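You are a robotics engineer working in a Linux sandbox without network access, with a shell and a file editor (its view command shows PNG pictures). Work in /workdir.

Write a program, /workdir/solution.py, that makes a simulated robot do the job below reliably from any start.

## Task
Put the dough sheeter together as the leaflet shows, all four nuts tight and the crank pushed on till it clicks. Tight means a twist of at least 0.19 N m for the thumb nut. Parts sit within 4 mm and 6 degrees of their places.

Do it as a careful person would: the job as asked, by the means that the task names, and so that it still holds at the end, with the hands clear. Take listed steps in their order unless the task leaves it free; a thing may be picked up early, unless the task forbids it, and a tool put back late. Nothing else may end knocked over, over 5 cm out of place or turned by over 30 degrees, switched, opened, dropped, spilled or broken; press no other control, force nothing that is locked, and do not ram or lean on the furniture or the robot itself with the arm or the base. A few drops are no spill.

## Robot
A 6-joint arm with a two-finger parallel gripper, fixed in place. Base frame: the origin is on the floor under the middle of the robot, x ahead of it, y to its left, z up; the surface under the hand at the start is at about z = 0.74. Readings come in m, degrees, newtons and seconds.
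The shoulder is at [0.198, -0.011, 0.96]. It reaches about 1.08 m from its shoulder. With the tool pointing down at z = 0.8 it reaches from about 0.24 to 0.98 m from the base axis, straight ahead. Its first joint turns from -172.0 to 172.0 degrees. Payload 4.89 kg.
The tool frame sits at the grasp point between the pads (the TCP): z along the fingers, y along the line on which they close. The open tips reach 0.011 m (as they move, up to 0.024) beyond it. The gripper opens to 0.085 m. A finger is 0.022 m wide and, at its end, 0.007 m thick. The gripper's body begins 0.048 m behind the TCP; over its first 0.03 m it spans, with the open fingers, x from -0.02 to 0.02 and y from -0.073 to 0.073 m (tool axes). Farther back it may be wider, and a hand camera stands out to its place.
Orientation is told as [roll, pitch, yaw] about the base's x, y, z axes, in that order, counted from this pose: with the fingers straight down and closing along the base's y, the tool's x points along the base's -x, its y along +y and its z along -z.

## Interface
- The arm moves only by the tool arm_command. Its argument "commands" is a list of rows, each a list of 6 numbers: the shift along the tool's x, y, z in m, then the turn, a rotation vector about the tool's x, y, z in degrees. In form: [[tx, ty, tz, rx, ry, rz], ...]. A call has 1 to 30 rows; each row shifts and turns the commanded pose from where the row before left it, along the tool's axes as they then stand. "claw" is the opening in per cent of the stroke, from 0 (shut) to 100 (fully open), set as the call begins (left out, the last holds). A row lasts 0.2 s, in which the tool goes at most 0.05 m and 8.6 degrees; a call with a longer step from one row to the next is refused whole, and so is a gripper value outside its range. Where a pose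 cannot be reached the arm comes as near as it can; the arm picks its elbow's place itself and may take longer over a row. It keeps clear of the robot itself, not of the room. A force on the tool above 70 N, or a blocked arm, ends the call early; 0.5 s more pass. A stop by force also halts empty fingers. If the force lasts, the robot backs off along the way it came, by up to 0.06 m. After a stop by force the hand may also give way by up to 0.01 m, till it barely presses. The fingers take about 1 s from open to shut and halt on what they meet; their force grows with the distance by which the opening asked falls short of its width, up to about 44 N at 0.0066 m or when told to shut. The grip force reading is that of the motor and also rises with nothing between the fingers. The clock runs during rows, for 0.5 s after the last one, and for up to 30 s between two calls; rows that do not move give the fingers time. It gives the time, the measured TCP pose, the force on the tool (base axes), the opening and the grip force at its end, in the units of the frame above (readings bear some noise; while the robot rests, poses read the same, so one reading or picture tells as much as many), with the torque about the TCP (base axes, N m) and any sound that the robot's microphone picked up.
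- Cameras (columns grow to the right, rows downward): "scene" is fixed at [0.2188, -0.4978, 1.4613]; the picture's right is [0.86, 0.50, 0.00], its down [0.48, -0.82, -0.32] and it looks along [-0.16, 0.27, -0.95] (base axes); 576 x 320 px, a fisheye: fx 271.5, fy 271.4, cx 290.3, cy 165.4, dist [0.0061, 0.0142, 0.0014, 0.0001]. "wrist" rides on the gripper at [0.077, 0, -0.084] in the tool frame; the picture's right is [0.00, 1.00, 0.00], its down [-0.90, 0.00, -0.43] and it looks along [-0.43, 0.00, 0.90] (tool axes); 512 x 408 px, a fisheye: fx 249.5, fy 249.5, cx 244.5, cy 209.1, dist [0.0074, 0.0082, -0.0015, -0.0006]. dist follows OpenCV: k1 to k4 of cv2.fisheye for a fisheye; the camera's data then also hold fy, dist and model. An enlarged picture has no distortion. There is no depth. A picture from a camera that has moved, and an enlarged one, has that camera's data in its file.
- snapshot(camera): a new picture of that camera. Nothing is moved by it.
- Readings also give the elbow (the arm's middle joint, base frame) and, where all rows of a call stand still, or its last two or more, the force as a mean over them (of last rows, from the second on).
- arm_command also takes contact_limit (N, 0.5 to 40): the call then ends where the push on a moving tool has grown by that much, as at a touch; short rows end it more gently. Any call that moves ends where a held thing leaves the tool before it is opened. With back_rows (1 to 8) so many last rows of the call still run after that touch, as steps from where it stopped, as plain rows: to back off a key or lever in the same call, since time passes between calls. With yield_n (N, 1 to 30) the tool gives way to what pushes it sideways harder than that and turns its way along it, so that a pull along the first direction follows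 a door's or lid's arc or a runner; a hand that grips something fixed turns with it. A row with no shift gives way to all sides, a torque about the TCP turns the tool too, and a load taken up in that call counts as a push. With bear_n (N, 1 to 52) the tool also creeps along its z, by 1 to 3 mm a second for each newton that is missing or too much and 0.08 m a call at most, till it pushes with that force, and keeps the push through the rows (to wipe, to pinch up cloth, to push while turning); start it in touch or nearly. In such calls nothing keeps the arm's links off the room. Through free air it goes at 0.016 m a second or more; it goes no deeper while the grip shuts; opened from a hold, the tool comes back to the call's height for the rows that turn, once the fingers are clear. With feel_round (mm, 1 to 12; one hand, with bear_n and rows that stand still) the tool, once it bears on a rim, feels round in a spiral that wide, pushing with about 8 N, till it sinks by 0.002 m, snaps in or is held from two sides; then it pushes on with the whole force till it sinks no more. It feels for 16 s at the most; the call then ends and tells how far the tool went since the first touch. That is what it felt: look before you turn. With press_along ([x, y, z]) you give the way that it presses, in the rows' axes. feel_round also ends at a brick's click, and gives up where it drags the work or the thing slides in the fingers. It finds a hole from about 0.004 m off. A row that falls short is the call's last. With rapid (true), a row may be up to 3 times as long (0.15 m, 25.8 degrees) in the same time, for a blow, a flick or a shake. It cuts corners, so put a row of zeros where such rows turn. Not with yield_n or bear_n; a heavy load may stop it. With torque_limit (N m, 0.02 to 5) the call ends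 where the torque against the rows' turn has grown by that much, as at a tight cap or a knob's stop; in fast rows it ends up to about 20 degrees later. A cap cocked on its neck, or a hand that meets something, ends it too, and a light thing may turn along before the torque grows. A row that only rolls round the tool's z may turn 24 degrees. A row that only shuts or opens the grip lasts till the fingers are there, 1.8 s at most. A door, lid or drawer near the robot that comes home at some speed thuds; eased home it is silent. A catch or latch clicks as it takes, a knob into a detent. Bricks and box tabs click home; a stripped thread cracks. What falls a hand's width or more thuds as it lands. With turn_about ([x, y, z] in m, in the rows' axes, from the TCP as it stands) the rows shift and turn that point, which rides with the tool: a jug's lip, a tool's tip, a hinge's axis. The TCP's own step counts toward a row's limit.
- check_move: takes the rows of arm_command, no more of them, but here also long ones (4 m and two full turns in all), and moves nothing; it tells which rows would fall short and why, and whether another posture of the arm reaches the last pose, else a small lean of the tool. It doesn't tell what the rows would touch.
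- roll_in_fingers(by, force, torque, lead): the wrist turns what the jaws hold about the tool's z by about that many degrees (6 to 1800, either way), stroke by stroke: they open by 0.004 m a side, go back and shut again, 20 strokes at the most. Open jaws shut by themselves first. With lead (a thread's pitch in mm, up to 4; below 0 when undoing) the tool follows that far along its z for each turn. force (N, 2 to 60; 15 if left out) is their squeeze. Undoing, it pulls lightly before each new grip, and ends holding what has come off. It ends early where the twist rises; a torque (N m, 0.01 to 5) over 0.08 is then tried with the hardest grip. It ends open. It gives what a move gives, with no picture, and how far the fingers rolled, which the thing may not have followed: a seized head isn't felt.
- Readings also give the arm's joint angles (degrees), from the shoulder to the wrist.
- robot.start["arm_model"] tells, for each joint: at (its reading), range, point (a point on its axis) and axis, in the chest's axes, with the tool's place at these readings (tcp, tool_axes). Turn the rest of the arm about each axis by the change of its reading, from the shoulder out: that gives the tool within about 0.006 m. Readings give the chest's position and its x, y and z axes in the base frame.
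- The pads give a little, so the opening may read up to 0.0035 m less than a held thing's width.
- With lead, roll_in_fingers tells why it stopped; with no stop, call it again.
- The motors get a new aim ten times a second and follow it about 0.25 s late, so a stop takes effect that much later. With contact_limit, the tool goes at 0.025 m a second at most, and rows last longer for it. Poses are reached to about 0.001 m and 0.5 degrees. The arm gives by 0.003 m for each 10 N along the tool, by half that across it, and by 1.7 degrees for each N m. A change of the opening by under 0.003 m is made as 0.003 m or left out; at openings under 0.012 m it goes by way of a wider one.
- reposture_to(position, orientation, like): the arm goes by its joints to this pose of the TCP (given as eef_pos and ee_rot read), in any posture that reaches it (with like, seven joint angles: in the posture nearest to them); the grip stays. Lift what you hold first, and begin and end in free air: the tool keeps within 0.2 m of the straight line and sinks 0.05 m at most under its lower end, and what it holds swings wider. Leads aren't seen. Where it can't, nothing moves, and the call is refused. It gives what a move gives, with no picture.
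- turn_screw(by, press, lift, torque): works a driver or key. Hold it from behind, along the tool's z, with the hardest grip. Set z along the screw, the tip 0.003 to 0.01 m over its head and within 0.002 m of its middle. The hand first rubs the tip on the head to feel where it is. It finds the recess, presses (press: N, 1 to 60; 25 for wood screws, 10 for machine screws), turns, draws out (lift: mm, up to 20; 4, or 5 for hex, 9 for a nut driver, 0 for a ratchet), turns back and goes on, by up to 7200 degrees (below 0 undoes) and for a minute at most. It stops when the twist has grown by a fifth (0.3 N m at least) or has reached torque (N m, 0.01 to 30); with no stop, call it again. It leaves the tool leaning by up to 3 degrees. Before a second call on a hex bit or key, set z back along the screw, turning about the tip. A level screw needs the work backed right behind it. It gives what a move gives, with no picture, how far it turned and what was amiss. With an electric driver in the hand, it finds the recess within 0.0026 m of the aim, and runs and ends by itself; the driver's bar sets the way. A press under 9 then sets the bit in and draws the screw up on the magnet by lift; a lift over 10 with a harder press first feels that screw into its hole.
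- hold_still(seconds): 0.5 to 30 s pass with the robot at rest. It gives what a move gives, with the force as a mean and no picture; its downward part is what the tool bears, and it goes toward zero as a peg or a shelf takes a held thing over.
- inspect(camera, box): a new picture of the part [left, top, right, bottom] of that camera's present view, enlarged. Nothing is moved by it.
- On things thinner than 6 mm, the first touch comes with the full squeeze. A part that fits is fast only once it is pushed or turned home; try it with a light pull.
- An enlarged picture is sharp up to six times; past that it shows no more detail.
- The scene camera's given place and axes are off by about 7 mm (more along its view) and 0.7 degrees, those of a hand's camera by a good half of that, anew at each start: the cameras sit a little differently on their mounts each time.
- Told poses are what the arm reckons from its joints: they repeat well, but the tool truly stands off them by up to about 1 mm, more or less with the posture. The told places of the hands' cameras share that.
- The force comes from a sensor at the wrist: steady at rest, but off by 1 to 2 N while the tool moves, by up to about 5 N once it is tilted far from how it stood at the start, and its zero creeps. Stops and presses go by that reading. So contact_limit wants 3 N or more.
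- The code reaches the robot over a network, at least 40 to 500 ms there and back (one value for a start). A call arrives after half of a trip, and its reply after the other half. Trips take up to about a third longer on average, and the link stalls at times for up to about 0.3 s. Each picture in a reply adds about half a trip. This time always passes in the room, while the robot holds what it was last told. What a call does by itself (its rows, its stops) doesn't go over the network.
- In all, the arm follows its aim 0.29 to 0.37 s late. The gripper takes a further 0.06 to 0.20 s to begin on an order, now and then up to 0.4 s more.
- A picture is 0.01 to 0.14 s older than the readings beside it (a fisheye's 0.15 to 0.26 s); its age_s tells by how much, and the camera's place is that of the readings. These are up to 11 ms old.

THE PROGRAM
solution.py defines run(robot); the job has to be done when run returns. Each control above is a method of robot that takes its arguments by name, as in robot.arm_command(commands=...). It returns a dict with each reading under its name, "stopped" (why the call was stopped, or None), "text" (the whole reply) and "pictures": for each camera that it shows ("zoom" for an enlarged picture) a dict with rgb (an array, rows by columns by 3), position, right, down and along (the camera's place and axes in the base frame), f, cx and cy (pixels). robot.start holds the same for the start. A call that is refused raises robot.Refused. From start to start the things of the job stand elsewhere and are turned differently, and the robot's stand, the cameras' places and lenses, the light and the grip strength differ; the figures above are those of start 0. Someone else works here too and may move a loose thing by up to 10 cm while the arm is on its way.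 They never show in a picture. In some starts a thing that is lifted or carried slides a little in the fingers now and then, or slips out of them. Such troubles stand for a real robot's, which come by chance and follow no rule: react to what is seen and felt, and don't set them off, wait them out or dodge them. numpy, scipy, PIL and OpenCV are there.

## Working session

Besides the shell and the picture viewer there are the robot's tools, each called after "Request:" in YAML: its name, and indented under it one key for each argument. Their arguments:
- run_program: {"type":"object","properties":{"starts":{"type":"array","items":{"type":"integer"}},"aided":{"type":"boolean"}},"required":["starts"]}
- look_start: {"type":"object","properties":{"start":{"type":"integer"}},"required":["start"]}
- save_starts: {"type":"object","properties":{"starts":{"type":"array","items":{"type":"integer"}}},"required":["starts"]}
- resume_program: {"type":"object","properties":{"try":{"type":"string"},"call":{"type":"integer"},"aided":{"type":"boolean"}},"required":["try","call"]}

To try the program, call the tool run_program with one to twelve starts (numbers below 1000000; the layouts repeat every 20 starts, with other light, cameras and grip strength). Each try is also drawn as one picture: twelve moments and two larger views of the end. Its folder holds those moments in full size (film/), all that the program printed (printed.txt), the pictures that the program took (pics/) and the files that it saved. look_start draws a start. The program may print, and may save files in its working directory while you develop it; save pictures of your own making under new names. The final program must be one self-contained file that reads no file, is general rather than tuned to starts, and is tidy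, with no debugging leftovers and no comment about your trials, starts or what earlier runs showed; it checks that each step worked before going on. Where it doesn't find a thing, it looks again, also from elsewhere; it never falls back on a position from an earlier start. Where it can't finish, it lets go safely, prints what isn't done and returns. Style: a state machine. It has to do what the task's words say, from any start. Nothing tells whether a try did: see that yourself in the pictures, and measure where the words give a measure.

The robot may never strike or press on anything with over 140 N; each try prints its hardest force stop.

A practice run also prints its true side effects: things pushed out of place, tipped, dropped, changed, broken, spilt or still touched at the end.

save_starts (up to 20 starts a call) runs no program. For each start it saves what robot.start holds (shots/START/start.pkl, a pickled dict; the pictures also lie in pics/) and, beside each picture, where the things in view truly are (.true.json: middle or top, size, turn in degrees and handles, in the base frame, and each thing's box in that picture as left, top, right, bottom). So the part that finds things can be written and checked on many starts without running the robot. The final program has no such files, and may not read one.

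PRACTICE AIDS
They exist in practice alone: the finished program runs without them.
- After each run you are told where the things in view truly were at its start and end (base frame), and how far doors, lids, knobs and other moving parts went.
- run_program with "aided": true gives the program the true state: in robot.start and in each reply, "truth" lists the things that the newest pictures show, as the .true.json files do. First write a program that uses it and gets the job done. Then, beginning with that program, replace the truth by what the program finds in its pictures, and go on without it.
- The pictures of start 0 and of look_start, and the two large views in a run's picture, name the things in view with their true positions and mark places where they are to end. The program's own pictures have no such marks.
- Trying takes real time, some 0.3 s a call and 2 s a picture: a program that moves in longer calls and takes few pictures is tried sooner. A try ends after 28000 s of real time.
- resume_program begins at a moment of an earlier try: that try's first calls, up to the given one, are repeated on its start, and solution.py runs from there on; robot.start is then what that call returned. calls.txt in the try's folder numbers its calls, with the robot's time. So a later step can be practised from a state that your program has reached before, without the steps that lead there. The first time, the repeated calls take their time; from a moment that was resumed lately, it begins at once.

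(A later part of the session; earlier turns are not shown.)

```bash
cd /workdir && ls && wc -l src/*.py dev/*.py && cat build.py && cat src/80_job.py
```

```text
build.py
dev
lc.sh
lg.sh
old
pics
res.py
runs
shots
solution.py
src
start0
sv
   178 src/10_geometry.py
   167 src/20_parts.py
   208 src/30_vision.py
   343 src/40_finder.py
   195 src/50_arm.py
   216 src/60_bench.py
   255 src/70_steps.py
   408 src/80_job.py
     4 src/90_run.py
    18 dev/_r.py
    57 dev/base.py
    55 dev/devlog.py
     6 dev/ed.py
    67 dev/lib.py
    25 dev/m_frame.py
    53 dev/m_parts.py
     9 dev/mont.py
     4 dev/r0.py
    17 dev/r1.py
    15 dev/scores.py
     6 dev/show.py
    19 dev/sm.py
     4 dev/t1.py
    11 dev/t10.py
    10 dev/t11.py
     6 dev/t12.py
    12 dev/t13.py
    23 dev/t2.py
    24 dev/t3.py
    21 dev/t4.py
    31 dev/t5.py
     6 dev/t6.py
     9 dev/t7.py
    16 dev/t8.py
    11 dev/t9.py
    16 dev/truth.py
    17 dev/undefined.py
     3 dev/x1.py
    18 dev/x2.py
    29 dev/x3.py
    16 dev/x4.py
    58 dev/x5.py
  2666 total
import sys,glob,re
final='final' in sys.argv
extra=[a for a in sys.argv[1:] if a.endswith('.py')]
parts=[open(f).read() for f in sorted(glob.glob('/workdir/src/*.py'))]
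if not final: parts.insert(1 if not parts[0].startswith('"""') or 'import' in parts[0] else 2,open('/workdir/dev/devlog.py').read())
text=''.join(parts)+''.join('\n\n'+open(f).read() for f in extra)
if final: text=''.join(l for l in text.splitlines(True) if not l.rstrip().endswith('# DEV'))
compile(text,'solution.py','exec'); open('/workdir/solution.py','w').write(text); print(len(text.splitlines()),'lines')


# ---------------------------------------------------------------- the job

HOVER = 0.015
MOST_SETBACKS, MOST_STATES = 8, 90


class Job:
    """A state machine: each state is a method that returns the next state."""

    def __init__(self, robot):
        self.arm = Arm(robot)
        self.bench = Bench(self.arm)
        self.planner = Planner(self.bench)
        self.todo = list(STEPS)
        self.unchecked = [step for step in STEPS if step.kind in (WHITE_TABLE, GREEN_TABLE, GUARD)]
        self.part = self.plan = self.held = self.taken_at = None
        self.fastened = False
        self.setbacks = self.misses = self.states = 0

    @property
    def step(self):
        return self.todo[0]

    def run(self, state=None):
        state = state or self.get_bearings
        while state and self.setbacks <= MOST_SETBACKS and self.states <= MOST_STATES:
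            log("==", state.__name__, self.step.kind.name if self.todo else "", f"call {_N['call'] - 1}")  # DEV
            dev_state(self, state)  # DEV
            self.states += 1
            try:
                state = state()
            except (Trouble, self.arm.robot.Refused) as trouble:
                print(f"Setback: {trouble}")
                log("  TROUBLE", trouble)  # DEV
                self.setbacks += 1
                state = self.recover
        if state:
            self.give_up()

    # -------- ways

    def way_up(self, tool):
        """Poses from this one up to the height at which the hand and its load pass over the sheeter."""
        links, top = self.arm.links, max(thing.corners[:, 2].max() for thing in self.bench.sheeter)
        bottom = lowest(hand_shape(0.02), tool)
        if self.held is not None:
            bottom = min(bottom, lowest(self.part.kind.shape, tool @ self.held))
        height = top + 0.03 - bottom
        if height < 0.005:
            return []
        high = links.at_ease(raised(tool, height))
        if height < 0.07 or np.allclose(high[:2, 3], tool[:2, 3]):
            return [high]
        return [links.drawn_in(raised(tool, 0.06), 0.002), high]

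    def rise(self):
        way = self.way_up(self.arm.aim)
        if way:
            self.arm.move(*way, step=0.025)

    def travel_over(self, goal, **options):
        """Go up, across and to a stand over the goal."""
        over = (self.way_up(goal) or [goal])[-1]
        self.arm.move(*self.way_up(self.arm.aim), over, step=0.045 if self.held is None else 0.035, **options)

    def come_down(self, goal):
        """Come down from over the goal, the last part of the way ready to stop at a touch."""
        way = self.way_up(goal)[-2::-1]
        if way:
            self.arm.move(*way)
        self.arm.move(goal, step=0.005, contact_limit=8)

    def before_grip(self, gap):
        """The pose on the way to the grip at which the finger tips are this far from the part."""
        grip = self.plan.grip
        tool = self.part.place @ grip.entry
        nearest = apply(inverse(tool), self.part.corners)[:, 2].min()
        return backed_off(tool, tip_depth(grip.width) - nearest + gap)

    def put_pose(self, short, berth=0.0):
        place = self.bench.frame.place @ self.step.short_of(short, berth) @ self.plan.put_turn
        return self.arm.links.leaned_in(place @ inverse(self.held))

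    # -------- the part in the hand

    def holding(self):
        return 0.65 * self.plan.grip.width < self.arm.width < self.plan.grip.width + 3 * MM

    def load(self):
        return Thing(self.part.kind, self.arm.tool @ self.held)

    def left_to_go(self):
        return self.step.left_to_go(inverse(self.bench.frame.place) @ self.load().place)

    def see_held(self, also=()):
        """See how the part sits in the fingers; gives the picture, or None if the part is not made out."""
        self.arm.rest()
        if not self.holding():
            raise Trouble(f"the {self.part.kind.name} slipped out")
        view = self.arm.zoom(np.vstack([self.load().corners, *also]), 25)
        held, score = fit_held(view, self.part.kind, self.held, self.plan.grip.width)
        if score < DOUBTFUL:
            return None
        self.held = held
        return view

    def let_go(self):
        """Open the fingers a little; the part counts as lying where it then is."""
        self.part.place = self.load().place
        self.bench.loose.append(self.part)
        self.held = None
        self.arm.set_width(self.plan.grip.openings[-1] + MM)

    # -------- states: finding

    def get_bearings(self):
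        bench = self.bench
        if not bench.find_frame():
            raise Trouble("the frame was not found")
        views = bench.survey()
        if not bench.calibrate(views):
            raise Trouble("the frame was not made out")
        bench.take_stock(views)
        return self.choose_part

    def choose_part(self):
        """Take the nearest part for the step; of blocks that seem to be the other kind, the least sure one."""
        bench, kind = self.bench, self.step.kind
        goal = bench.frame.place @ self.step.goal
        parts = [thing for thing in bench.loose if thing.kind in alike(kind)]
        if not parts:
            self.part = Thing(kind, goal, 0.0)
            bench.loose.append(self.part)
            return self.look_around
        self.part = min(parts, key=lambda thing: (thing.kind is not kind and thing.score,
                                                  np.linalg.norm(thing.middle - goal[:3, 3])))
        return self.plan_grip

    def look_around(self):
        """Look for the part around the place where it was, then all over the bench."""
        bench, part = self.bench, self.part
        self.rise()
        self.arm.set_width(FULL_WIDTH)
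        if not (bench.find_again(part, bench.views_round(part.middle), part.middle, 0.25)
                or bench.find_again(part, bench.survey(), bench.frame.middle, 0.6)):
            raise Trouble(f"the {part.kind.name} was not found")
        if part.kind is not self.step.kind:
            return self.choose_part
        place = inverse(bench.frame.place) @ part.place
        if part.kind is NUT and self.step.is_met_by(place, THREAD_LENGTH) and not self.fastened:
            self.travel_over(self.turning_pose(0.03), claw=claw_for(TURNING_GRIP.openings[1]))
            return self.tighten
        return self.complete if self.step.is_met_by(place) else self.plan_grip

    def find_sheeter(self):
        self.rise()
        if not self.bench.find_sheeter(self.part.kind, self.held):
            raise Trouble("the frame was not found again")
        return self.carry

    # -------- states: taking

    def plan_grip(self):
        planner, part = self.planner, self.part
        self.plan = planner.straight(part, self.step, part.place) or planner.by_way_of_bench(part, self.step)
        if self.plan is None:
            raise Trouble(f"there is no room to grip the {part.kind.name}")
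        part.place = self.plan.place
        return self.approach

    def approach(self):
        """See the part from above and again from close by."""
        arm, part = self.arm, self.part
        for close in (False, True):
            gap = max(0.025, self.bench.z + 0.06 - part.corners[:, 2].max())
            hover = arm.links.drawn_in(self.before_grip(gap), 0.003)
            if close:
                arm.move(*self.way_up(hover)[-2::-1], hover)
            else:
                self.travel_over(hover, claw=claw_for(self.plan.opening))
            if close or slant(hover) < 12:
                arm.rest()
                before = part.place
                if not self.bench.track(part, arm.zoom(part.corners, 15)):
                    return self.look_around
                if part.kind is not self.step.kind:
                    return self.choose_part
                if np.linalg.norm((part.place - before)[:3, 3]) > 0.008 or np.abs(part.place - before).max() > 0.25:
                    return self.plan_grip
        return self.pick

    def pick(self):
        arm, grip = self.arm, self.plan.grip
        self.taken_at = self.part.place @ grip.tool
        self.planner.failed.append(self.taken_at)
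        arm.move(self.before_grip(0.004), self.part.place @ grip.entry, self.taken_at, step=0.005, contact_limit=6)
        arm.set_width(0, rows=5)
        log("  gripped", arm.width, fmt6(inverse(self.taken_at) @ arm.tool))  # DEV
        if not self.holding():
            arm.set_width(self.plan.opening)
            raise Trouble(f"the {self.part.kind.name} was not gripped")
        self.planner.failed.pop()
        self.held = shift(*(inverse(arm.tool) @ self.taken_at)[:3, 3] * (1, 0, 1)) @ grip.held
        self.bench.loose.remove(self.part)
        arm.move(raised(arm.aim, 0.02), step=0.008)
        return self.carry if self.plan.lay is None else self.set_down

    def set_down(self):
        """Put the part on the bench, where the plan has it or else where it came from."""
        arm, lay = self.arm, self.taken_at if self.plan.lay is None else self.plan.lay
        self.travel_over(raised(lay, 0.03))
        self.come_down(raised(lay, 0.03))
        if self.plan.lay is not None and self.see_held():
            lay = lay @ inverse(self.plan.grip.tool) @ inverse(self.held)
        arm.try_move(raised(lay, 0.008), raised(lay, -0.003), step=0.003, contact_limit=4)
        self.let_go()
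        arm.move(backed_off(arm.aim, 0.035), step=0.01)
        return self.look_again

    def look_again(self):
        self.rise()
        self.arm.set_width(FULL_WIDTH)
        return self.plan_grip if self.bench.examine(self.part, self.part.middle, [self.part]) else self.look_around

    # -------- states: fitting

    def carry(self):
        """Bring the part over its place. If it hides the frame from there, see the frame past it on the way."""
        arm, hover = self.arm, self.put_pose(self.step.entry + HOVER, self.step.berth)
        if self.step.hides_frame:
            self.travel_over(hover @ shift(-0.06))
            arm.rest()
            if not self.bench.track_frame([arm.zoom(self.bench.frame.corners, 0)], [self.load()]):
                return self.find_sheeter
            hover = self.put_pose(self.step.entry + HOVER, self.step.berth)
        self.travel_over(hover)
        self.come_down(hover)
        return self.align

    def align(self):
        """See the part in the fingers and the frame in the same pictures, and bring the one over the other."""
        arm, bench, step = self.arm, self.bench, self.step
        close = self.see_held([apply(bench.frame.place @ step.short_of(step.entry - 0.015), step.kind.shape.corners)])
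        if close is None:
            return self.set_down
        if not step.hides_frame and not bench.track_frame([arm.snapshot(), close], [self.load()]):
            return self.find_sheeter
        if step.kind is CRANK:
            across = (self.plan.put_turn @ inverse(self.held))[:3, 1]
            self.plan.put_turn = turn("x", -wrap(bearing(across[1:]), 180)) @ self.plan.put_turn
        seat = self.put_pose(0.0)
        if slant(seat) > 20 or not arm.links.reaches(seat, 0) or bench.clearance([seat], arm.width) < -1.5 * MM:
            return self.set_down
        arm.move_exactly(self.put_pose(step.entry + 0.003))
        return self.insert

    def insert(self):
        """Slide the part in, giving way sideways, till it meets its seat."""
        slack = self.step.slack
        self.arm.try_move(self.put_pose(slack - 0.004), step=0.003, contact_limit=8 if slack else 12, yield_n=2)
        return self.check_depth

    def feel_round(self):
        """The part has stopped short, as on a rim: feel for the way in."""
        self.arm.feel_round(self.bench.frame.place[:3, :3] @ self.step.way, 10)
        return self.check_depth

    def check_depth(self):
        step = self.step
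        self.fastened = "snap" in self.arm.text
        log("  at", fmt6(inverse(self.bench.frame.place @ step.goal @ self.plan.put_turn) @ self.load().place), self.arm.force)  # DEV
        if self.left_to_go() > step.slack + 0.0025 or not self.holding():
            self.see_held()
        if self.left_to_go() > step.slack + 0.003:
            self.misses += 1
            return self.feel_round if self.misses % 2 else self.back_out
        if step.kind is CRANK:
            return self.push_home
        self.let_go()
        return self.tighten if step.kind is NUT else self.check_part

    def back_out(self):
        """The part did not go in: draw it out and look again; if that has not helped, take a new grip."""
        way = self.bench.frame.place[:3, :3] @ self.step.way
        out = shift(*-way * max(self.step.entry + 0.005 - self.left_to_go(), 0.005)) @ self.arm.aim
        hover = self.put_pose(self.step.entry + HOVER, self.step.berth)
        self.arm.move(self.arm.links.leaned_in(out), hover, step=0.008)
        return self.carry if self.misses % 4 else self.set_down

    def push_home(self):
        """Push the crank harder and harder till it clicks."""
        arm, way = self.arm, self.bench.frame.place[:3, :3] @ self.step.way
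        seat = shift(*way * self.left_to_go()) @ arm.tool
        for beyond in (0.003, 0.007, 0.011, 0.015, 0.019):
            if not self.fastened:
                arm.try_move(shift(*way * beyond) @ seat, step=0.0015, contact_limit=40)
                self.fastened = "snap" in arm.text
                log("  push", round(self.left_to_go() * 1e3, 1), arm.force, self.fastened)  # DEV
        arm.try_move(arm.tool, step=0.003)
        if not self.fastened:
            self.misses += 2
            return self.back_out
        self.let_go()
        return self.check_part

    def turning_pose(self, height):
        """Where the hand turns the step's nut when that is so high on its stud; its jaws lie across the bar."""
        goal = self.bench.frame.place @ self.step.short_of(height)
        tools = [goal @ turn("z", yaw) @ TURNING_GRIP.tool for yaw in (90, -90)]
        return min(tools, key=lambda tool: abs(self.arm.links.solve(tool)[2]))

    def tighten(self):
        """See how high the nut stands on its stud and turn it down, till it is tight on the bar."""
        arm, bench = self.arm, self.bench
        nuts = [Thing(NUT, bench.frame.place @ self.step.short_of(height * MM)) for height in (0, 2, 4, 6, 8)]
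        arm.rest()
        view = arm.zoom(nuts[2].corners, 30)
        nut = best_of(nut.fitted([view], (0.4 * MM, 0.4 * MM, 2 * MM, 0, 0, 0), (2 * MM, MM, 0.6 * MM), bench.sheeter)
                      for nut in nuts)
        height = self.step.left_to_go(inverse(bench.frame.place) @ nut.place)
        log("  nut", round(nut.score, 2), round(height * 1e3, 1), self.fastened)  # DEV
        if nut.score < FAINT:
            return self.look_around
        if self.fastened and height < 2 * MM:
            return self.check_part
        arm.move_exactly(self.turning_pose(height))
        self.fastened = arm.roll(1080, THREAD_PITCH, NUT_TORQUE)
        return self.tighten

    # -------- states: checking

    def seen_in_place(self, step, view):
        """The step's part as the picture shows it in its place, or None. The crank may have swung round."""
        bench, goal = self.bench, self.bench.frame.place @ step.goal
        others = [thing for thing in bench.sheeter if np.linalg.norm((thing.place - goal)[:3, 3]) > 0.005
                  or thing.kind is not step.kind]
        rolls = range(0, 360, 10) if step.kind is CRANK else (0,)
        part = best_of(Thing(step.kind, goal @ turn("x", roll)).fitted(
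            [view], (MM, MM, MM, 1, 1, 1), (3 * MM, 1.5 * MM, MM), others) for roll in rolls)
        log("  placed", step.kind.name, round(part.score, 2), fmt6(inverse(goal) @ part.place))  # DEV
        return part if part.score > DOUBTFUL and step.is_met_by(inverse(bench.frame.place) @ part.place) else None

    def check_part(self):
        self.rise()
        self.arm.rest(2.0 if self.step.kind is CRANK else 0.5)
        part = self.seen_in_place(self.step, self.arm.zoom(self.part.corners, 30))
        if part is None:
            return self.look_around
        self.part.become(part)
        return self.complete

    def complete(self):
        bench, step = self.bench, self.todo.pop(0)
        bench.loose.remove(self.part)
        bench.fitted.append((step.kind, inverse(bench.frame.place) @ self.part.place if step.kind is CRANK
                             else step.goal))
        self.part, self.fastened, self.planner.failed = None, False, []
        self.setbacks = self.misses = self.states = 0
        return self.choose_part if self.todo else self.finish

    def finish(self):
        """Take the hand well clear and see that the parts which merely lie on their pins are still there."""
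        bench = self.bench
        bench.go_and_rest(bench.poses_round(bench.frame.middle, 0.3)[1])
        view = self.arm.zoom(bench.frame.corners)
        bench.track_frame([view])
        while self.unchecked:
            step = self.unchecked.pop()
            if self.seen_in_place(step, view) is None:
                self.todo, self.part = [step], Thing(step.kind, bench.frame.place @ step.goal)
                bench.fitted = [part for part in bench.fitted if part[0] is not step.kind]
                bench.loose.append(self.part)
                return self.look_around
        print("The dough sheeter is put together.")
        return None

    # -------- states: after a setback

    def recover(self):
        arm = self.arm
        arm.rest()
        arm.aim = arm.tool
        self.bench.change_viewpoints()
        if self.bench.outline is None:
            return self.get_bearings
        if not self.todo:
            return self.finish
        if self.held is not None and self.holding():
            self.rise()
            return self.find_sheeter if self.plan.lay is None and self.setbacks % 2 else self.set_down
        if self.held is not None:
            self.let_go()
        elif self.way_up(arm.aim):
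            arm.move(backed_off(arm.aim, 0.03), step=0.01)
        return self.look_around if self.part else self.choose_part

    def give_up(self):
        """Put down what is held, take the hand clear and tell what is left."""
        try:
            if self.held is not None and self.holding():
                self.set_down()
            if self.bench.frame:
                self.rise()
        except (Trouble, self.arm.robot.Refused) as trouble:
            print(f"Setback: {trouble}")
        print("Not done: " + ", ".join(step.kind.name for step in self.todo))
```

```bash
cd /workdir && cat src/60_bench.py
```

```text
# ---------------------------------------------------------------- what is where on the bench

SURVEY_Z = 1.13
SURE, LIKELY, DOUBTFUL, FAINT = 0.75, 0.55, 0.45, 0.38
STOCK = (((BLUE_ROLLER,), 1), ((WHITE_ROLLER,), 1), ((GUARD,), 1), ((GREEN_TABLE,), 1), ((WHITE_TABLE,), 1),
         ((CRANK,), 1), ((BAR,), 2), ((SHORT_BLOCK, TALL_BLOCK), 4), ((NUT,), 4))


def alike(kind):
    """The kinds that are hard to tell from this one at a distance."""
    return next(kinds for kinds, _ in STOCK if kind in kinds)


def survey_pose(direction, distance, pitch):
    return tool_pose(apply(turn("z", direction), (distance, 0, SURVEY_Z)), direction, pitch)


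class Bench:
    """The things as last seen, and the ways of looking for them."""

    def __init__(self, arm):
        self.arm = arm
        self.z, self.colour, self.outline = BENCH_Z, None, None
        self.frame = None
        self.loose, self.fixtures, self.fitted = [], [], []
        self.sidestep = 0.0

    @property
    def sheeter(self):
        """The frame and the parts that are on it."""
        return [self.frame] + [Thing(kind, self.frame.place @ place) for kind, place in self.fitted]

    def all_but(self, thing):
        return [other for other in self.sheeter + self.fixtures + self.loose if other is not thing]

    def around(self, point, reach, but=None):
        return [thing for thing in self.all_but(but)
                if np.linalg.norm(thing.middle - point) < reach + thing.kind.radius]

    def search(self, views, known):
        return Search(views, self.colour, self.z, self.outline, known)

    def hunt(self, thing, views):
        return Hunt(thing.kind, views, self.colour, self.z, self.outline, self.all_but(thing))

    def clearance(self, tools, width, but=None):
        """The least gap between the hand at these poses and the things around it."""
        hand = hand_shape(width)
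        return min([gap_between(hand, tool, *thing.body) for tool in tools
                    for thing in self.around(tool[:3, 3], 0.11 + 0.2 * math.sin(math.radians(slant(tool))), but)],
                   default=1.0)

    # -------- places to look from

    def go_and_rest(self, tool):
        """Go as near to a place to look from as the arm gets."""
        arm = self.arm
        if not arm.try_move(arm.links.at_ease(tool), step=0.048):
            raise Trouble("the arm was stopped: " + arm.stopped)
        arm.rest()
        arm.aim = arm.tool

    def look_from(self, tool):
        self.go_and_rest(tool)
        return self.arm.snapshot()

    def poses_round(self, spot, height):
        """Three free poses, at least so high over the bench, from which the camera sees a spot from three sides."""
        links = self.arm.links
        middle = bearing(spot[:2] - links.base[:2]) + 30 * self.sidestep
        yaws = (-110, 0, 110) if links.solve(self.arm.tool)[2] > 0 else (110, 0, -110)
        for height in np.arange(height, max(height, 0.33) + 0.01, 0.02):
            tools = [links.at_ease(flat_pose(*spot[:2], self.z + height, middle + yaw) @ shift(-0.27 * height) @ DOWN)
                     for yaw in yaws]
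            if self.clearance(tools, FULL_WIDTH) > 0.025:
                break
        return tools

    def views_round(self, spot):
        return [self.look_from(tool) for tool in self.poses_round(spot, 0.32)]

    def change_viewpoints(self):
        """From now on, look from other places than before."""
        self.sidestep = wrap(self.sidestep + 0.75, 2.0)

    def survey(self):
        middle = bearing(self.frame.middle) + 14 * self.sidestep
        spots = [(-28, 0.6, 10), (-22, 0.8, 5), (0, 0.78, 5), (22, 0.8, 5), (28, 0.6, 10)]
        if bearing(self.arm.tool[:3, 3]) > middle:
            spots.reverse()
        return [self.look_from(survey_pose(middle + offset, distance, pitch)) for offset, distance, pitch in spots]

    # -------- the first look

    def find_frame(self):
        start = bearing(self.arm.tool[:3, 3])
        self.arm.move(raised(self.arm.aim, SURVEY_Z - self.arm.aim[2, 3]))
        views = []
        for offset in (0, -25, 25, -50, 50):
            views.append(self.look_from(survey_pose(start + offset, 0.68, 5)))
            self.colour = bench_colour(views)
            for self.frame in self.search(views, ()).find((FRAME,), 1, least=0.25):
                return True
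        return False

    def calibrate(self, far_views):
        """Find how the hand's camera truly sits, from pictures of the frame taken from all round."""
        self.colour = bench_colour(far_views)
        self.frame = best_of([self.frame] + self.search(far_views, ()).find((FRAME,), 1, self.frame.middle, 0.2))
        guess, ahead = self.frame.place, bearing(self.frame.middle)
        views = list(far_views)
        for yaw, pitch, height in ((0, 25, 0.28), (-110, 0, 0.2), (-37, 0, 0.2), (37, 0, 0.2), (110, 0, 0.2)):
            whole = self.look_from(tool_pose(guess[:3, 3] + (0, 0, height), ahead + yaw, pitch))
            views += [whole, self.arm.zoom(self.frame.corners, 0)]
        sigmas = (0.02, 0.02, MM, 0, 0, 3) + (0.005,) * 3 + (0.5,) * 3
        params, score = fit_edges(views, FRAME.shape,
                                  lambda p, k: inverse(views[k].told @ twist(p[6:])) @ guess @ twist(p[:6]),
                                  sigmas, np.array([10, 8, 6, 4, 3, 2, 1.5, 1]) * MM)
        self.arm.mount_error = twist(params[6:])
        self.frame.place = guess @ twist(params[:6])
        self.z = self.frame.place[2, 3]
        for view in far_views:
            view.camera = view.told @ self.arm.mount_error
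        log("calibrated", round(score, 2), fmt6(self.arm.mount_error), fmt(self.frame.place))  # DEV
        return score > DOUBTFUL

    def take_stock(self, views):
        """Find the leaflet, the roller rest and every loose part in the survey's pictures."""
        self.outline = Search(views, self.colour, self.z).outline_of("bench")
        search = self.search(views, self.sheeter)
        self.fixtures = search.find_leaflet()
        self.loose = [thing for kinds, count in STOCK for thing in search.find(kinds, count)]
        rollers = [thing.place for thing in self.loose if thing.kind.spin == "x"]
        if len(rollers) == 2:
            between = flat_pose(*(rollers[0][:2, 3] + rollers[1][:2, 3]) / 2, self.z, heading(rollers[0]))
            self.fixtures.append(search.settle(RACK, between, 4 * MM))
        log("stock", *[f"\n  {t.kind.name} {t.score:.2f} {fmt(t.place)}" for t in self.fixtures + self.loose])  # DEV

    # -------- keeping track

    def track(self, thing, view):
        """Fit a loose thing in a close picture of where it was last seen; tells whether it is still there."""
        def fit(guess):
            return guess.fitted([view], (4 * MM, 4 * MM, 0.3 * MM, 0, 0, 0 if guess.kind.spin == "z" else 8),
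                                (4 * MM, 2 * MM, MM), self.around(thing.middle, 0.15, thing))

        fits = [fit(thing)]
        if fits[0].score < SURE:
            guesses = self.search([view], self.all_but(thing)).candidates(alike(thing.kind), 2, thing.middle, 0.04)
            fits += [fit(guess) for _, guess in guesses]
        best = max(fits, key=lambda found: found.score + 0.03 * (found is fits[0]))
        log("  track", *[f"{fit.kind.name} {fit.score:.2f} {fmt6(inverse(thing.place) @ fit.place)[:24]}" for fit in fits])  # DEV
        there = best.score > np.clip(0.85 * thing.score, FAINT, LIKELY)
        if there:
            thing.become(best)
        return there

    def track_frame(self, views, load=()):
        """Fit the frame where it was last seen, past the load in the hand; tells whether it is still there.

        Once the guard hides the frame, the nuts and the crank's shaft show where it stands.
        """
        marks = (NUT, BLUE_ROLLER) if GUARD in dict(self.fitted) else ()
        kind = joined([(FRAME, np.eye(4))] + [part for part in self.fitted if part[0] in marks]) if marks else FRAME
        level = Thing(kind, flat_pose(*self.frame.place[:2, 3], self.z, heading(self.frame.place)))
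        others = [thing for thing in self.sheeter[1:] if thing.kind not in marks] + list(load)
        frame = best_of(level.fitted(views, (3 * MM, 3 * MM, 0.6 * MM, 0.1, 0.1, 2), np.array(reaches) * MM, others)
                        for reaches in ((2, 1.5, 1, 0.7), (5, 3, 2, 1, 0.7)))
        log("  frame", round(frame.score, 2), fmt6(inverse(self.frame.place) @ frame.place))  # DEV
        if frame.score > FAINT:
            self.frame = Thing(FRAME, frame.place)
        return frame.score > FAINT

    def find_sheeter(self, load, held):
        """Look for the frame, with all that is on it, around its last place and past the load in the hand."""
        whole = joined([(FRAME, np.eye(4))] + self.fitted)
        views = self.views_round(self.frame.middle)
        for view in views:
            view.occluders.append((load.shape, view.tool @ held))
        for found in self.search(views, self.fixtures).find((whole,), 1, self.frame.middle, 0.25):
            self.frame = Thing(FRAME, found.place)
            return True
        return False

    def examine(self, thing, spot, guesses):
        """Look closely at a spot from three sides; tells whether the thing is there, whichever way up."""
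        size = 1.2 * alike(thing.kind)[-1].radius + 0.008
        views = []
        for tool in self.poses_round(spot, max(0.21, spot[2] - self.z + 0.1, 2 * size)):
            self.go_and_rest(tool)
            views.append(self.arm.zoom(spot + size * np.vstack([np.eye(3), -np.eye(3)]), 5))
        found = self.hunt(thing, views).identify(alike(thing.kind), spot, guesses)
        if found is None or found.score < FAINT or any(overlap(found, other) for other in self.all_but(thing)):
            return False
        if tilt(found.kind.levelled(found.place)) < 3:
            found.place = flat_pose(*found.place[:3, 3], heading(found.kind.levelled(found.place)))
        thing.become(Thing(found.kind, found.kind.levelled(found.place), found.score))
        return True

    def find_again(self, thing, views, centre, reach):
        """Examine the most likely spots that these pictures show for a thing that is not where it was."""
        search = self.search(views, self.all_but(thing))
        upright = [guess for worth, guess in search.candidates(alike(thing.kind), 3, centre, reach) if worth > 0.25]
        spots = [spot for spot in self.hunt(thing, views).spots(thing.kind, centre, reach)
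                 if spot[2] < self.z + 0.06 or self.around(spot, thing.kind.radius, thing)]
        tried = []
        for spot in [guess.middle for guess in upright] + spots:
            if len(tried) < 3 and all(np.linalg.norm(spot - other) > 0.6 * thing.kind.radius + 0.01 for other in tried):
                tried.append(spot)
                log("  spot", spot * 1e3)  # DEV
                guesses = [g for g in upright + [thing] if np.linalg.norm(g.middle - spot) < g.kind.radius + 0.01]
                if self.examine(thing, spot, guesses):
                    return True
        return False
```

```bash
cd /workdir && cat src/70_steps.py
```

```text
# ---------------------------------------------------------------- the leaflet's steps

THREAD_PITCH, THREAD_LENGTH, NUT_TORQUE = 1.0 * MM, 6.3 * MM, 0.3
CATCH_LENGTH = 6 * MM


class Step:
    """A part and its place on the frame (mm).

    The part comes in along `way` and can first touch `entry` before its place. Till then it keeps `berth`
    away from the rollers. `turns` are the turns of the part that are as good as none. It slides in up to
    `slack` short of its place, and has to be turned or pushed from there.
    """

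    def __init__(self, kind, place, entry, yaw=0.0, way=(0, 0, -1), berth=0.0, turns=None):
        self.kind, self.goal = kind, flat_pose(*np.array(place) * MM, yaw)
        self.entry, self.way, self.berth = entry * MM, np.array(way, float), berth * MM
        self.turns = turns or kind.like_turns
        self.hides_frame = kind in (WHITE_TABLE, GREEN_TABLE)
        self.slack = {NUT: THREAD_LENGTH, CRANK: CATCH_LENGTH}.get(kind, 0.0)

    def short_of(self, distance, berth=0.0):
        return shift(*-self.way * distance) @ self.goal @ shift(y=-berth)

    def left_to_go(self, place):
        return (self.goal - place)[:3, 3] @ self.way

    def is_met_by(self, place, slack=0.0):
        """Whether a part at this pose (frame axes) sits in its place, or up to the slack short of it."""
        off = np.linalg.norm((self.short_of(np.clip(self.left_to_go(place), 0, slack)) - place)[:3, 3])
        if self.kind is CRANK:
            return off < 3 * MM and angle_between(place[:3, 0], self.goal[:3, 0]) < 5
        return off < 3 * MM and turn_between(self.kind, place, self.goal) < 5


STEPS = ([Step(SHORT_BLOCK, (s * WALL_X, 0, SLOT_Z), TOWER_Z - SLOT_Z) for s in SIDES]
         + [Step(WHITE_ROLLER, (0, 0, WHITE_AXIS_Z), TOWER_Z + 24 - WHITE_AXIS_Z)]
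         + [Step(TALL_BLOCK, (s * WALL_X, 0, SLOT_Z + SHORT_HEIGHT), TALL_HEIGHT) for s in SIDES]
         + [Step(BLUE_ROLLER, (0, 0, BLUE_AXIS_Z), TOWER_Z + 24 - BLUE_AXIS_Z)]
         + [Step(BAR, (s * WALL_X, 0, TOWER_Z), STUD_Z - TOWER_Z) for s in SIDES]
         + [Step(NUT, (s * WALL_X, s * t * STUD_Y, BAR_TOP_Z), STUD_Z - BAR_TOP_Z) for t in SIDES for s in SIDES]
         + [Step(WHITE_TABLE, (0, -PIN_Y, WALL_Z), PIN_Z - WALL_Z, berth=8),
            Step(GREEN_TABLE, (0, PIN_Y, WALL_Z), PIN_Z - WALL_Z, yaw=180, berth=8),
            Step(GUARD, (0, 0, BAR_TOP_Z), NUT_HEIGHT),
            Step(CRANK, (SHOULDER_X, 0, BLUE_AXIS_Z), SHAFT_TIP_X - SHOULDER_X, way=(-1, 0, 0),
                 turns=[np.eye(4), turn("x", 180)])])


# ---------------------------------------------------------------- grips

class Grip:
    """The tool's pose in a part's axes, and the part's width between the fingers.

    The hand comes down to `entry`, which lies aside where a finger would else land on the part. It may be tipped
    sideways by `tip`; the part then follows the pads as they close, and comes to sit at `held` (tool axes).
    """

    def __init__(self, tool, width, aside=0.0, tip=0.0):
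        tips, lift = tip_depth(width), (width / 2 + 0.01) * abs(math.sin(math.radians(tip)))
        self.tool = tool @ shift(z=tips - lift) @ turn("x", tip) @ shift(z=-tips)
        self.width, self.aside, self.entry = width, aside, shift(aside) @ self.tool
        self.held = shift(z=lift) @ inverse(tool)
        self.openings = sorted({min(width + extra * MM, FULL_WIDTH) for extra in (18, 11, 6)}, reverse=True)

    def tipped(self):
        """This grip with the hand tipped more and more, as long as both pads still meet the part."""
        return [Grip(self.tool, self.width, self.aside, side * tip) for tip in (5, 9, 13, 17) for side in SIDES
                if self.width * math.sin(math.radians(tip)) < 6 * MM]


def from_above(tips, yaw, width, attitude=np.eye(4), aside=0.0):
    """A grip by where the finger tips are (mm), how the hand is turned and the width (mm)."""
    return Grip(attitude @ raised(tool_pose(np.array(tips) * MM, yaw), tip_depth(width * MM)), width * MM, aside * MM)


class Pinch:
    """Two opposite faces of a part that the fingers can close on, given by the boxes (mm) between them."""

    def __init__(self, axis, *boxes):
        self.axis = np.eye(3)["xyz".index(axis)]
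        self.middle = np.vstack(boxes).mean(0) * MM
        self.width = np.ptp(boxes[0] @ self.axis) * MM
        self.patches = [np.array(list(itertools.product(*np.linspace(b.min(0), b.max(0), 7).T))) * MM for b in boxes]

    def hold(self, tool):
        """The share of the least covered face that lies under the pads."""
        patches = [apply(inverse(tool), patch) - (0, 0, tip_depth(self.width)) for patch in self.patches]
        return min(np.mean((np.abs(p[:, 0]) < 0.0105) & (p[:, 2] < -0.5 * MM) & (p[:, 2] > -0.036)) for p in patches)


def block_pinches(height):
    low, high = height / 2 - 12, height / 2 + 12
    return [Pinch("x", box(-13.7, 13.7, -9.7, 9.7, low, high)),
            Pinch("y", *(box(s * 10.7, s * 13.7, -13.7, 13.7, low, high) for s in SIDES))]


ROLLER_GRIPS = [from_above((-8, 0, -12), yaw, 44) for yaw in (0, 180)]
TABLE_GRIPS = [from_above((s * 56, -13, 8), t * 90, 6) for s in SIDES for t in SIDES]
TURNING_GRIP = from_above((0, 0, 11), 0, 26)
GRIPS = {SHORT_BLOCK: [from_above((0, 0, 11), 90, 28)], TALL_BLOCK: [from_above((0, 0, 28), 90, 28)],
         WHITE_ROLLER: ROLLER_GRIPS, BLUE_ROLLER: ROLLER_GRIPS, BAR: [from_above((0, 0, 2.2), 0, 80)],
         NUT: [from_above((0, 0, 4), 0, 26)], WHITE_TABLE: TABLE_GRIPS, GREEN_TABLE: TABLE_GRIPS,
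         GUARD: [from_above((0, 0, 15), 0, 13)],
         CRANK: [from_above((0, 0, 0), yaw, 22, turn("x", roll) @ shift(x * MM, 0, z * MM) @ turn("y", lean), -3.5)
                 for x, z, lean in ((5.3, -4.3, 4), (5.9, -3, 0)) for yaw in (0, 180) for roll in (0, 180)]}

ROLLER_PINCHES = [Pinch("y", box(x - 10, x + 10, -22, 22, -3, 3)) for x in (-8, -33, 17)]
TABLE_PINCHES = [Pinch("x", box(s * 53, s * 59, y - 11, y + 11, 6, 26)) for s in SIDES for y in (-30, -13, 4)]
PINCHES = {SHORT_BLOCK: block_pinches(SHORT_HEIGHT), TALL_BLOCK: block_pinches(TALL_HEIGHT),
           WHITE_ROLLER: ROLLER_PINCHES, BLUE_ROLLER: ROLLER_PINCHES,
           BAR: [Pinch("y", box(-10, 10, -40, 40, 0, BAR_HEIGHT)), Pinch("x", box(-10, 10, -11, 11, 0, BAR_HEIGHT)),
                 Pinch("z", box(-10, 10, 6, 24, 0, BAR_HEIGHT))],
           NUT: [Pinch("y", box(-4, 4, -13, 13, 5, 16))], WHITE_TABLE: TABLE_PINCHES, GREEN_TABLE: TABLE_PINCHES,
           GUARD: [Pinch("y", box(-11, 11, -6.5, 6.5, 14, 32)), Pinch("y", box(-11, 11, -32, 32, 0, 12))],
           CRANK: [Pinch("y", box(0, 9, -11, 11, -2, 2)), Pinch("z", box(2, 23, -2, 2, -11, 11)),
                   Pinch("y", box(32, 54, 54, 76, -2, 2)), Pinch("z", box(28, 50, 63, 67, -11, 11))]}

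UPRIGHT = [np.eye(4)]
ON_SIDE = {axis: [turn(axis, 90 * s) for s in SIDES] for axis in "xy"}
RESTS = {SHORT_BLOCK: UPRIGHT + ON_SIDE["x"] + ON_SIDE["y"], TALL_BLOCK: UPRIGHT + ON_SIDE["x"] + ON_SIDE["y"],
         NUT: UPRIGHT + ON_SIDE["y"], BAR: UPRIGHT + ON_SIDE["y"], CRANK: UPRIGHT + [turn("x", 180)]}


def backed_off(tool, distance):
    return tool @ shift(z=-distance)


def lowest(shape, place):
    return (shape.corners @ place[2, :3]).min() + place[2, 3]


class Plan:
    """How a part is gripped. It goes to its place with the turn `put_turn`, or else back on the bench at `lay`."""

    def __init__(self, place, grip, opening, put_turn=None, lay=None):
        self.place, self.grip, self.opening, self.put_turn, self.lay = place, grip, opening, put_turn, lay


class Planner:
    """Chooses grips that the arm reaches and that leave the hand room."""

    def __init__(self, bench):
        self.bench, self.links = bench, bench.arm.links
        self.failed = []

    def can_stand(self, tool, width):
        links, housings = self.links, self.links.wrist(tool)[0]
        return (links.reaches(tool) and lowest(hand_shape(width), tool) > self.bench.z + 0.8 * MM
                and housings[:, 2].min() > self.bench.z + 0.13
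                and np.linalg.norm((housings[0] - links.base)[:2]) > 0.25
                and (links.solve(tool)[1] > FREE_SWING or self.clears_body(tool)))

    def clears_body(self, tool):
        """Ask the robot whether it gets down to a pose near its own body, with a little to spare."""
        nearer = shift(*-4 * MM * self.links.wrist(tool)[1]) @ tool
        return self.bench.arm.can_move(self.links.at_ease(raised(tool, 0.18)), raised(nearer, 0.08), nearer)

    def room(self, tool, grip, openings, part):
        """The worth of a pose for the hand, mostly its room up to 8 mm, and the opening to come in with."""
        if not self.can_stand(tool, grip.width):
            return -1.0, None
        way = [tool, backed_off(tool, 0.025), backed_off(tool, 0.06), raised(backed_off(tool, 0.06), 0.08)]
        flaw = abs(self.links.solve(tool)[2]) * 0.003 * MM
        flaw += sum(3 * MM for other in self.failed if np.allclose(other, tool, atol=0.1))
        options = []
        for narrowing, opening in enumerate(openings):
            gap = self.bench.clearance(way, opening, part)
            options.append((min(gap, 8 * MM) - narrowing * MM - flaw if gap > 0.3 * MM else -1.0, opening))
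            if gap > 8 * MM:
                break
        return max(options)

    def within_reach(self, grip, place):
        """The grip for a part at this pose, tipped as little as it takes for the arm to get there, or None."""
        at_limit = not np.allclose(self.links.at_ease(place @ grip.tool), place @ grip.tool)
        ways = [grip] + (grip.tipped() if at_limit else [])
        return next((way for way in ways if self.can_stand(place @ way.tool, grip.width)), None)

    def straight(self, part, step, lying, least_room=-0.5):
        """The best plan that takes a part from this pose straight to its place, if there is one."""
        best, plan, goal = -0.5, None, self.bench.frame.place @ step.goal
        for grip in GRIPS[step.kind]:
            ways = [(self.within_reach(grip, lying @ like), lying @ like) for like in step.kind.like_turns
                    if slant(lying @ like @ grip.tool) < 35]
            picks = [(*self.room(place @ way.tool, way, way.openings, part), place, way) for way, place in ways if way]
            picks = [pick for pick in picks if pick[0] > least_room]
            puts = [(self.room(goal @ like @ grip.tool, grip, grip.openings[-1:], part)[0], like)
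                    for like in step.turns if picks and slant(goal @ like @ grip.tool) < 10]
            if puts:
                (pick, opening, place, way), (put, like) = (max(o, key=lambda entry: entry[0]) for o in (picks, puts))
                log("  grip", round(pick * 1e3, 1), opening, round(put * 1e3, 1))  # DEV
                if min(pick, put) + 0.2 * max(pick, put) > best:
                    best, plan = min(pick, put) + 0.2 * max(pick, put), Plan(place, way, opening, put_turn=like)
        return plan

    def slant_grips(self, part):
        """Grips that take a part as it lies and can stand it on the bench again: (worth, its pose, grip, rest)."""
        kind = part.kind
        for like, pinch, rest in itertools.product(kind.like_turns, PINCHES[kind], RESTS.get(kind, UPRIGHT)):
            place, rest = part.place @ like, raised(rest, self.bench.z - lowest(kind.shape, rest))
            if abs(place[2, :3] @ pinch.axis) > 0.6 or abs(rest[2, :3] @ pinch.axis) > 0.01:
                continue
            for lean, side, depth in itertools.product(range(-70, 71, 10), SIDES, (9 * MM, 3 * MM, -2 * MM)):
                ahead = -Rotation.from_rotvec(lean * pinch.axis, degrees=True).apply(rest[2, :3])
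                tool = pose(pinch.middle + ahead * (depth - tip_depth(pinch.width)),
                            np.c_[np.cross(side * pinch.axis, ahead), side * pinch.axis, ahead])
                if slant(place @ tool) > 60:
                    continue
                for floor in (place, rest, place):
                    up = floor[2, :3] - pinch.axis * (floor[2, :3] @ pinch.axis)
                    lack = self.bench.z + 1.5 * MM - lowest(hand_shape(pinch.width), floor @ tool)
                    tool = shift(*up / (up @ up) * max(lack, 0)) @ tool
                if pinch.hold(tool) > 0.25:
                    worth = pinch.hold(tool) - tilt(rest) / 45 - slant(place @ tool) / 80 - abs(lean) / 160
                    yield worth, place, Grip(tool, pinch.width), rest

    def free_poses(self, part, grip, rest):
        """Poses of the hand that stand the part on a free piece of the bench, the nearest first."""
        bench, limit = self.bench, np.linalg.norm(self.bench.frame.middle[:2]) + 0.08
        grid = np.array(list(itertools.product(range(-18, 19), range(-18, 19), [0])))
        spots = bench.frame.place[:3, 3] + 0.025 * grid
        room = np.min([thing.kind.shape.distance(apply(inverse(thing.place), spots + (0, 0, 0.01)))
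                       for thing in bench.all_but(part)], axis=0)
        spots = [spot for spot in spots[room > part.kind.radius + 0.035] if np.linalg.norm(spot[:2]) < limit
                 and depth_within(bench.outline, spot) > part.kind.radius + 0.04]
        centred = shift(*-apply(rest, part.kind.middle) * (1, 1, 0)) @ rest @ grip.tool
        for spot in sorted(spots, key=lambda spot: np.linalg.norm(spot - part.middle))[:60]:
            tools = [flat_pose(spot[0], spot[1], 0, yaw) @ centred for yaw in range(0, 360, 30)]
            for tool in sorted(tools, key=lambda tool: abs(tool[:2, 2] @ (spot - self.links.base)[:2])):
                way = [tool, backed_off(tool, 0.04), raised(tool, 0.05), raised(tool, 0.15)]
                if (self.links.solve(tool)[1] > FREE_SWING and self.links.reaches(raised(tool, 0.2))
                        and self.can_stand(tool, grip.width) and bench.clearance(way, grip.openings[0], part) > 0.01):
                    yield tool

    def by_way_of_bench(self, part, step):
        """The best plan that stands a part on a free piece of the bench, as near to upright as it can."""
        searches = 0
        for worth, place, grip, rest in sorted(self.slant_grips(part), key=lambda option: -option[0])[:250]:
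            tool = place @ grip.tool
            if any(np.allclose(other, tool, atol=0.1) for other in self.failed):
                continue
            room, opening = self.room(tool, grip, grip.openings, part)
            if room > -0.5 and gap_between(hand_shape(opening), tool, part.kind.shape, place) > 0.5 * MM:
                lays = itertools.islice(self.free_poses(part, grip, rest), 40)
                lay = next((lay for lay in lays if tilt(rest) > 1
                            or self.straight(part, step, lay @ inverse(grip.tool), 5 * MM)), None)
                searches += 1
                log("  turnover", round(worth, 2), "room", round(room * 1e3, 1), "slant", round(slant(tool)), lay is not None and round(slant(lay)), "rest", round(tilt(rest)), "w", grip.width)  # DEV
                if lay is not None:
                    return Plan(place, grip, opening, lay=lay)
                if searches > 5:
                    break
        return None
```

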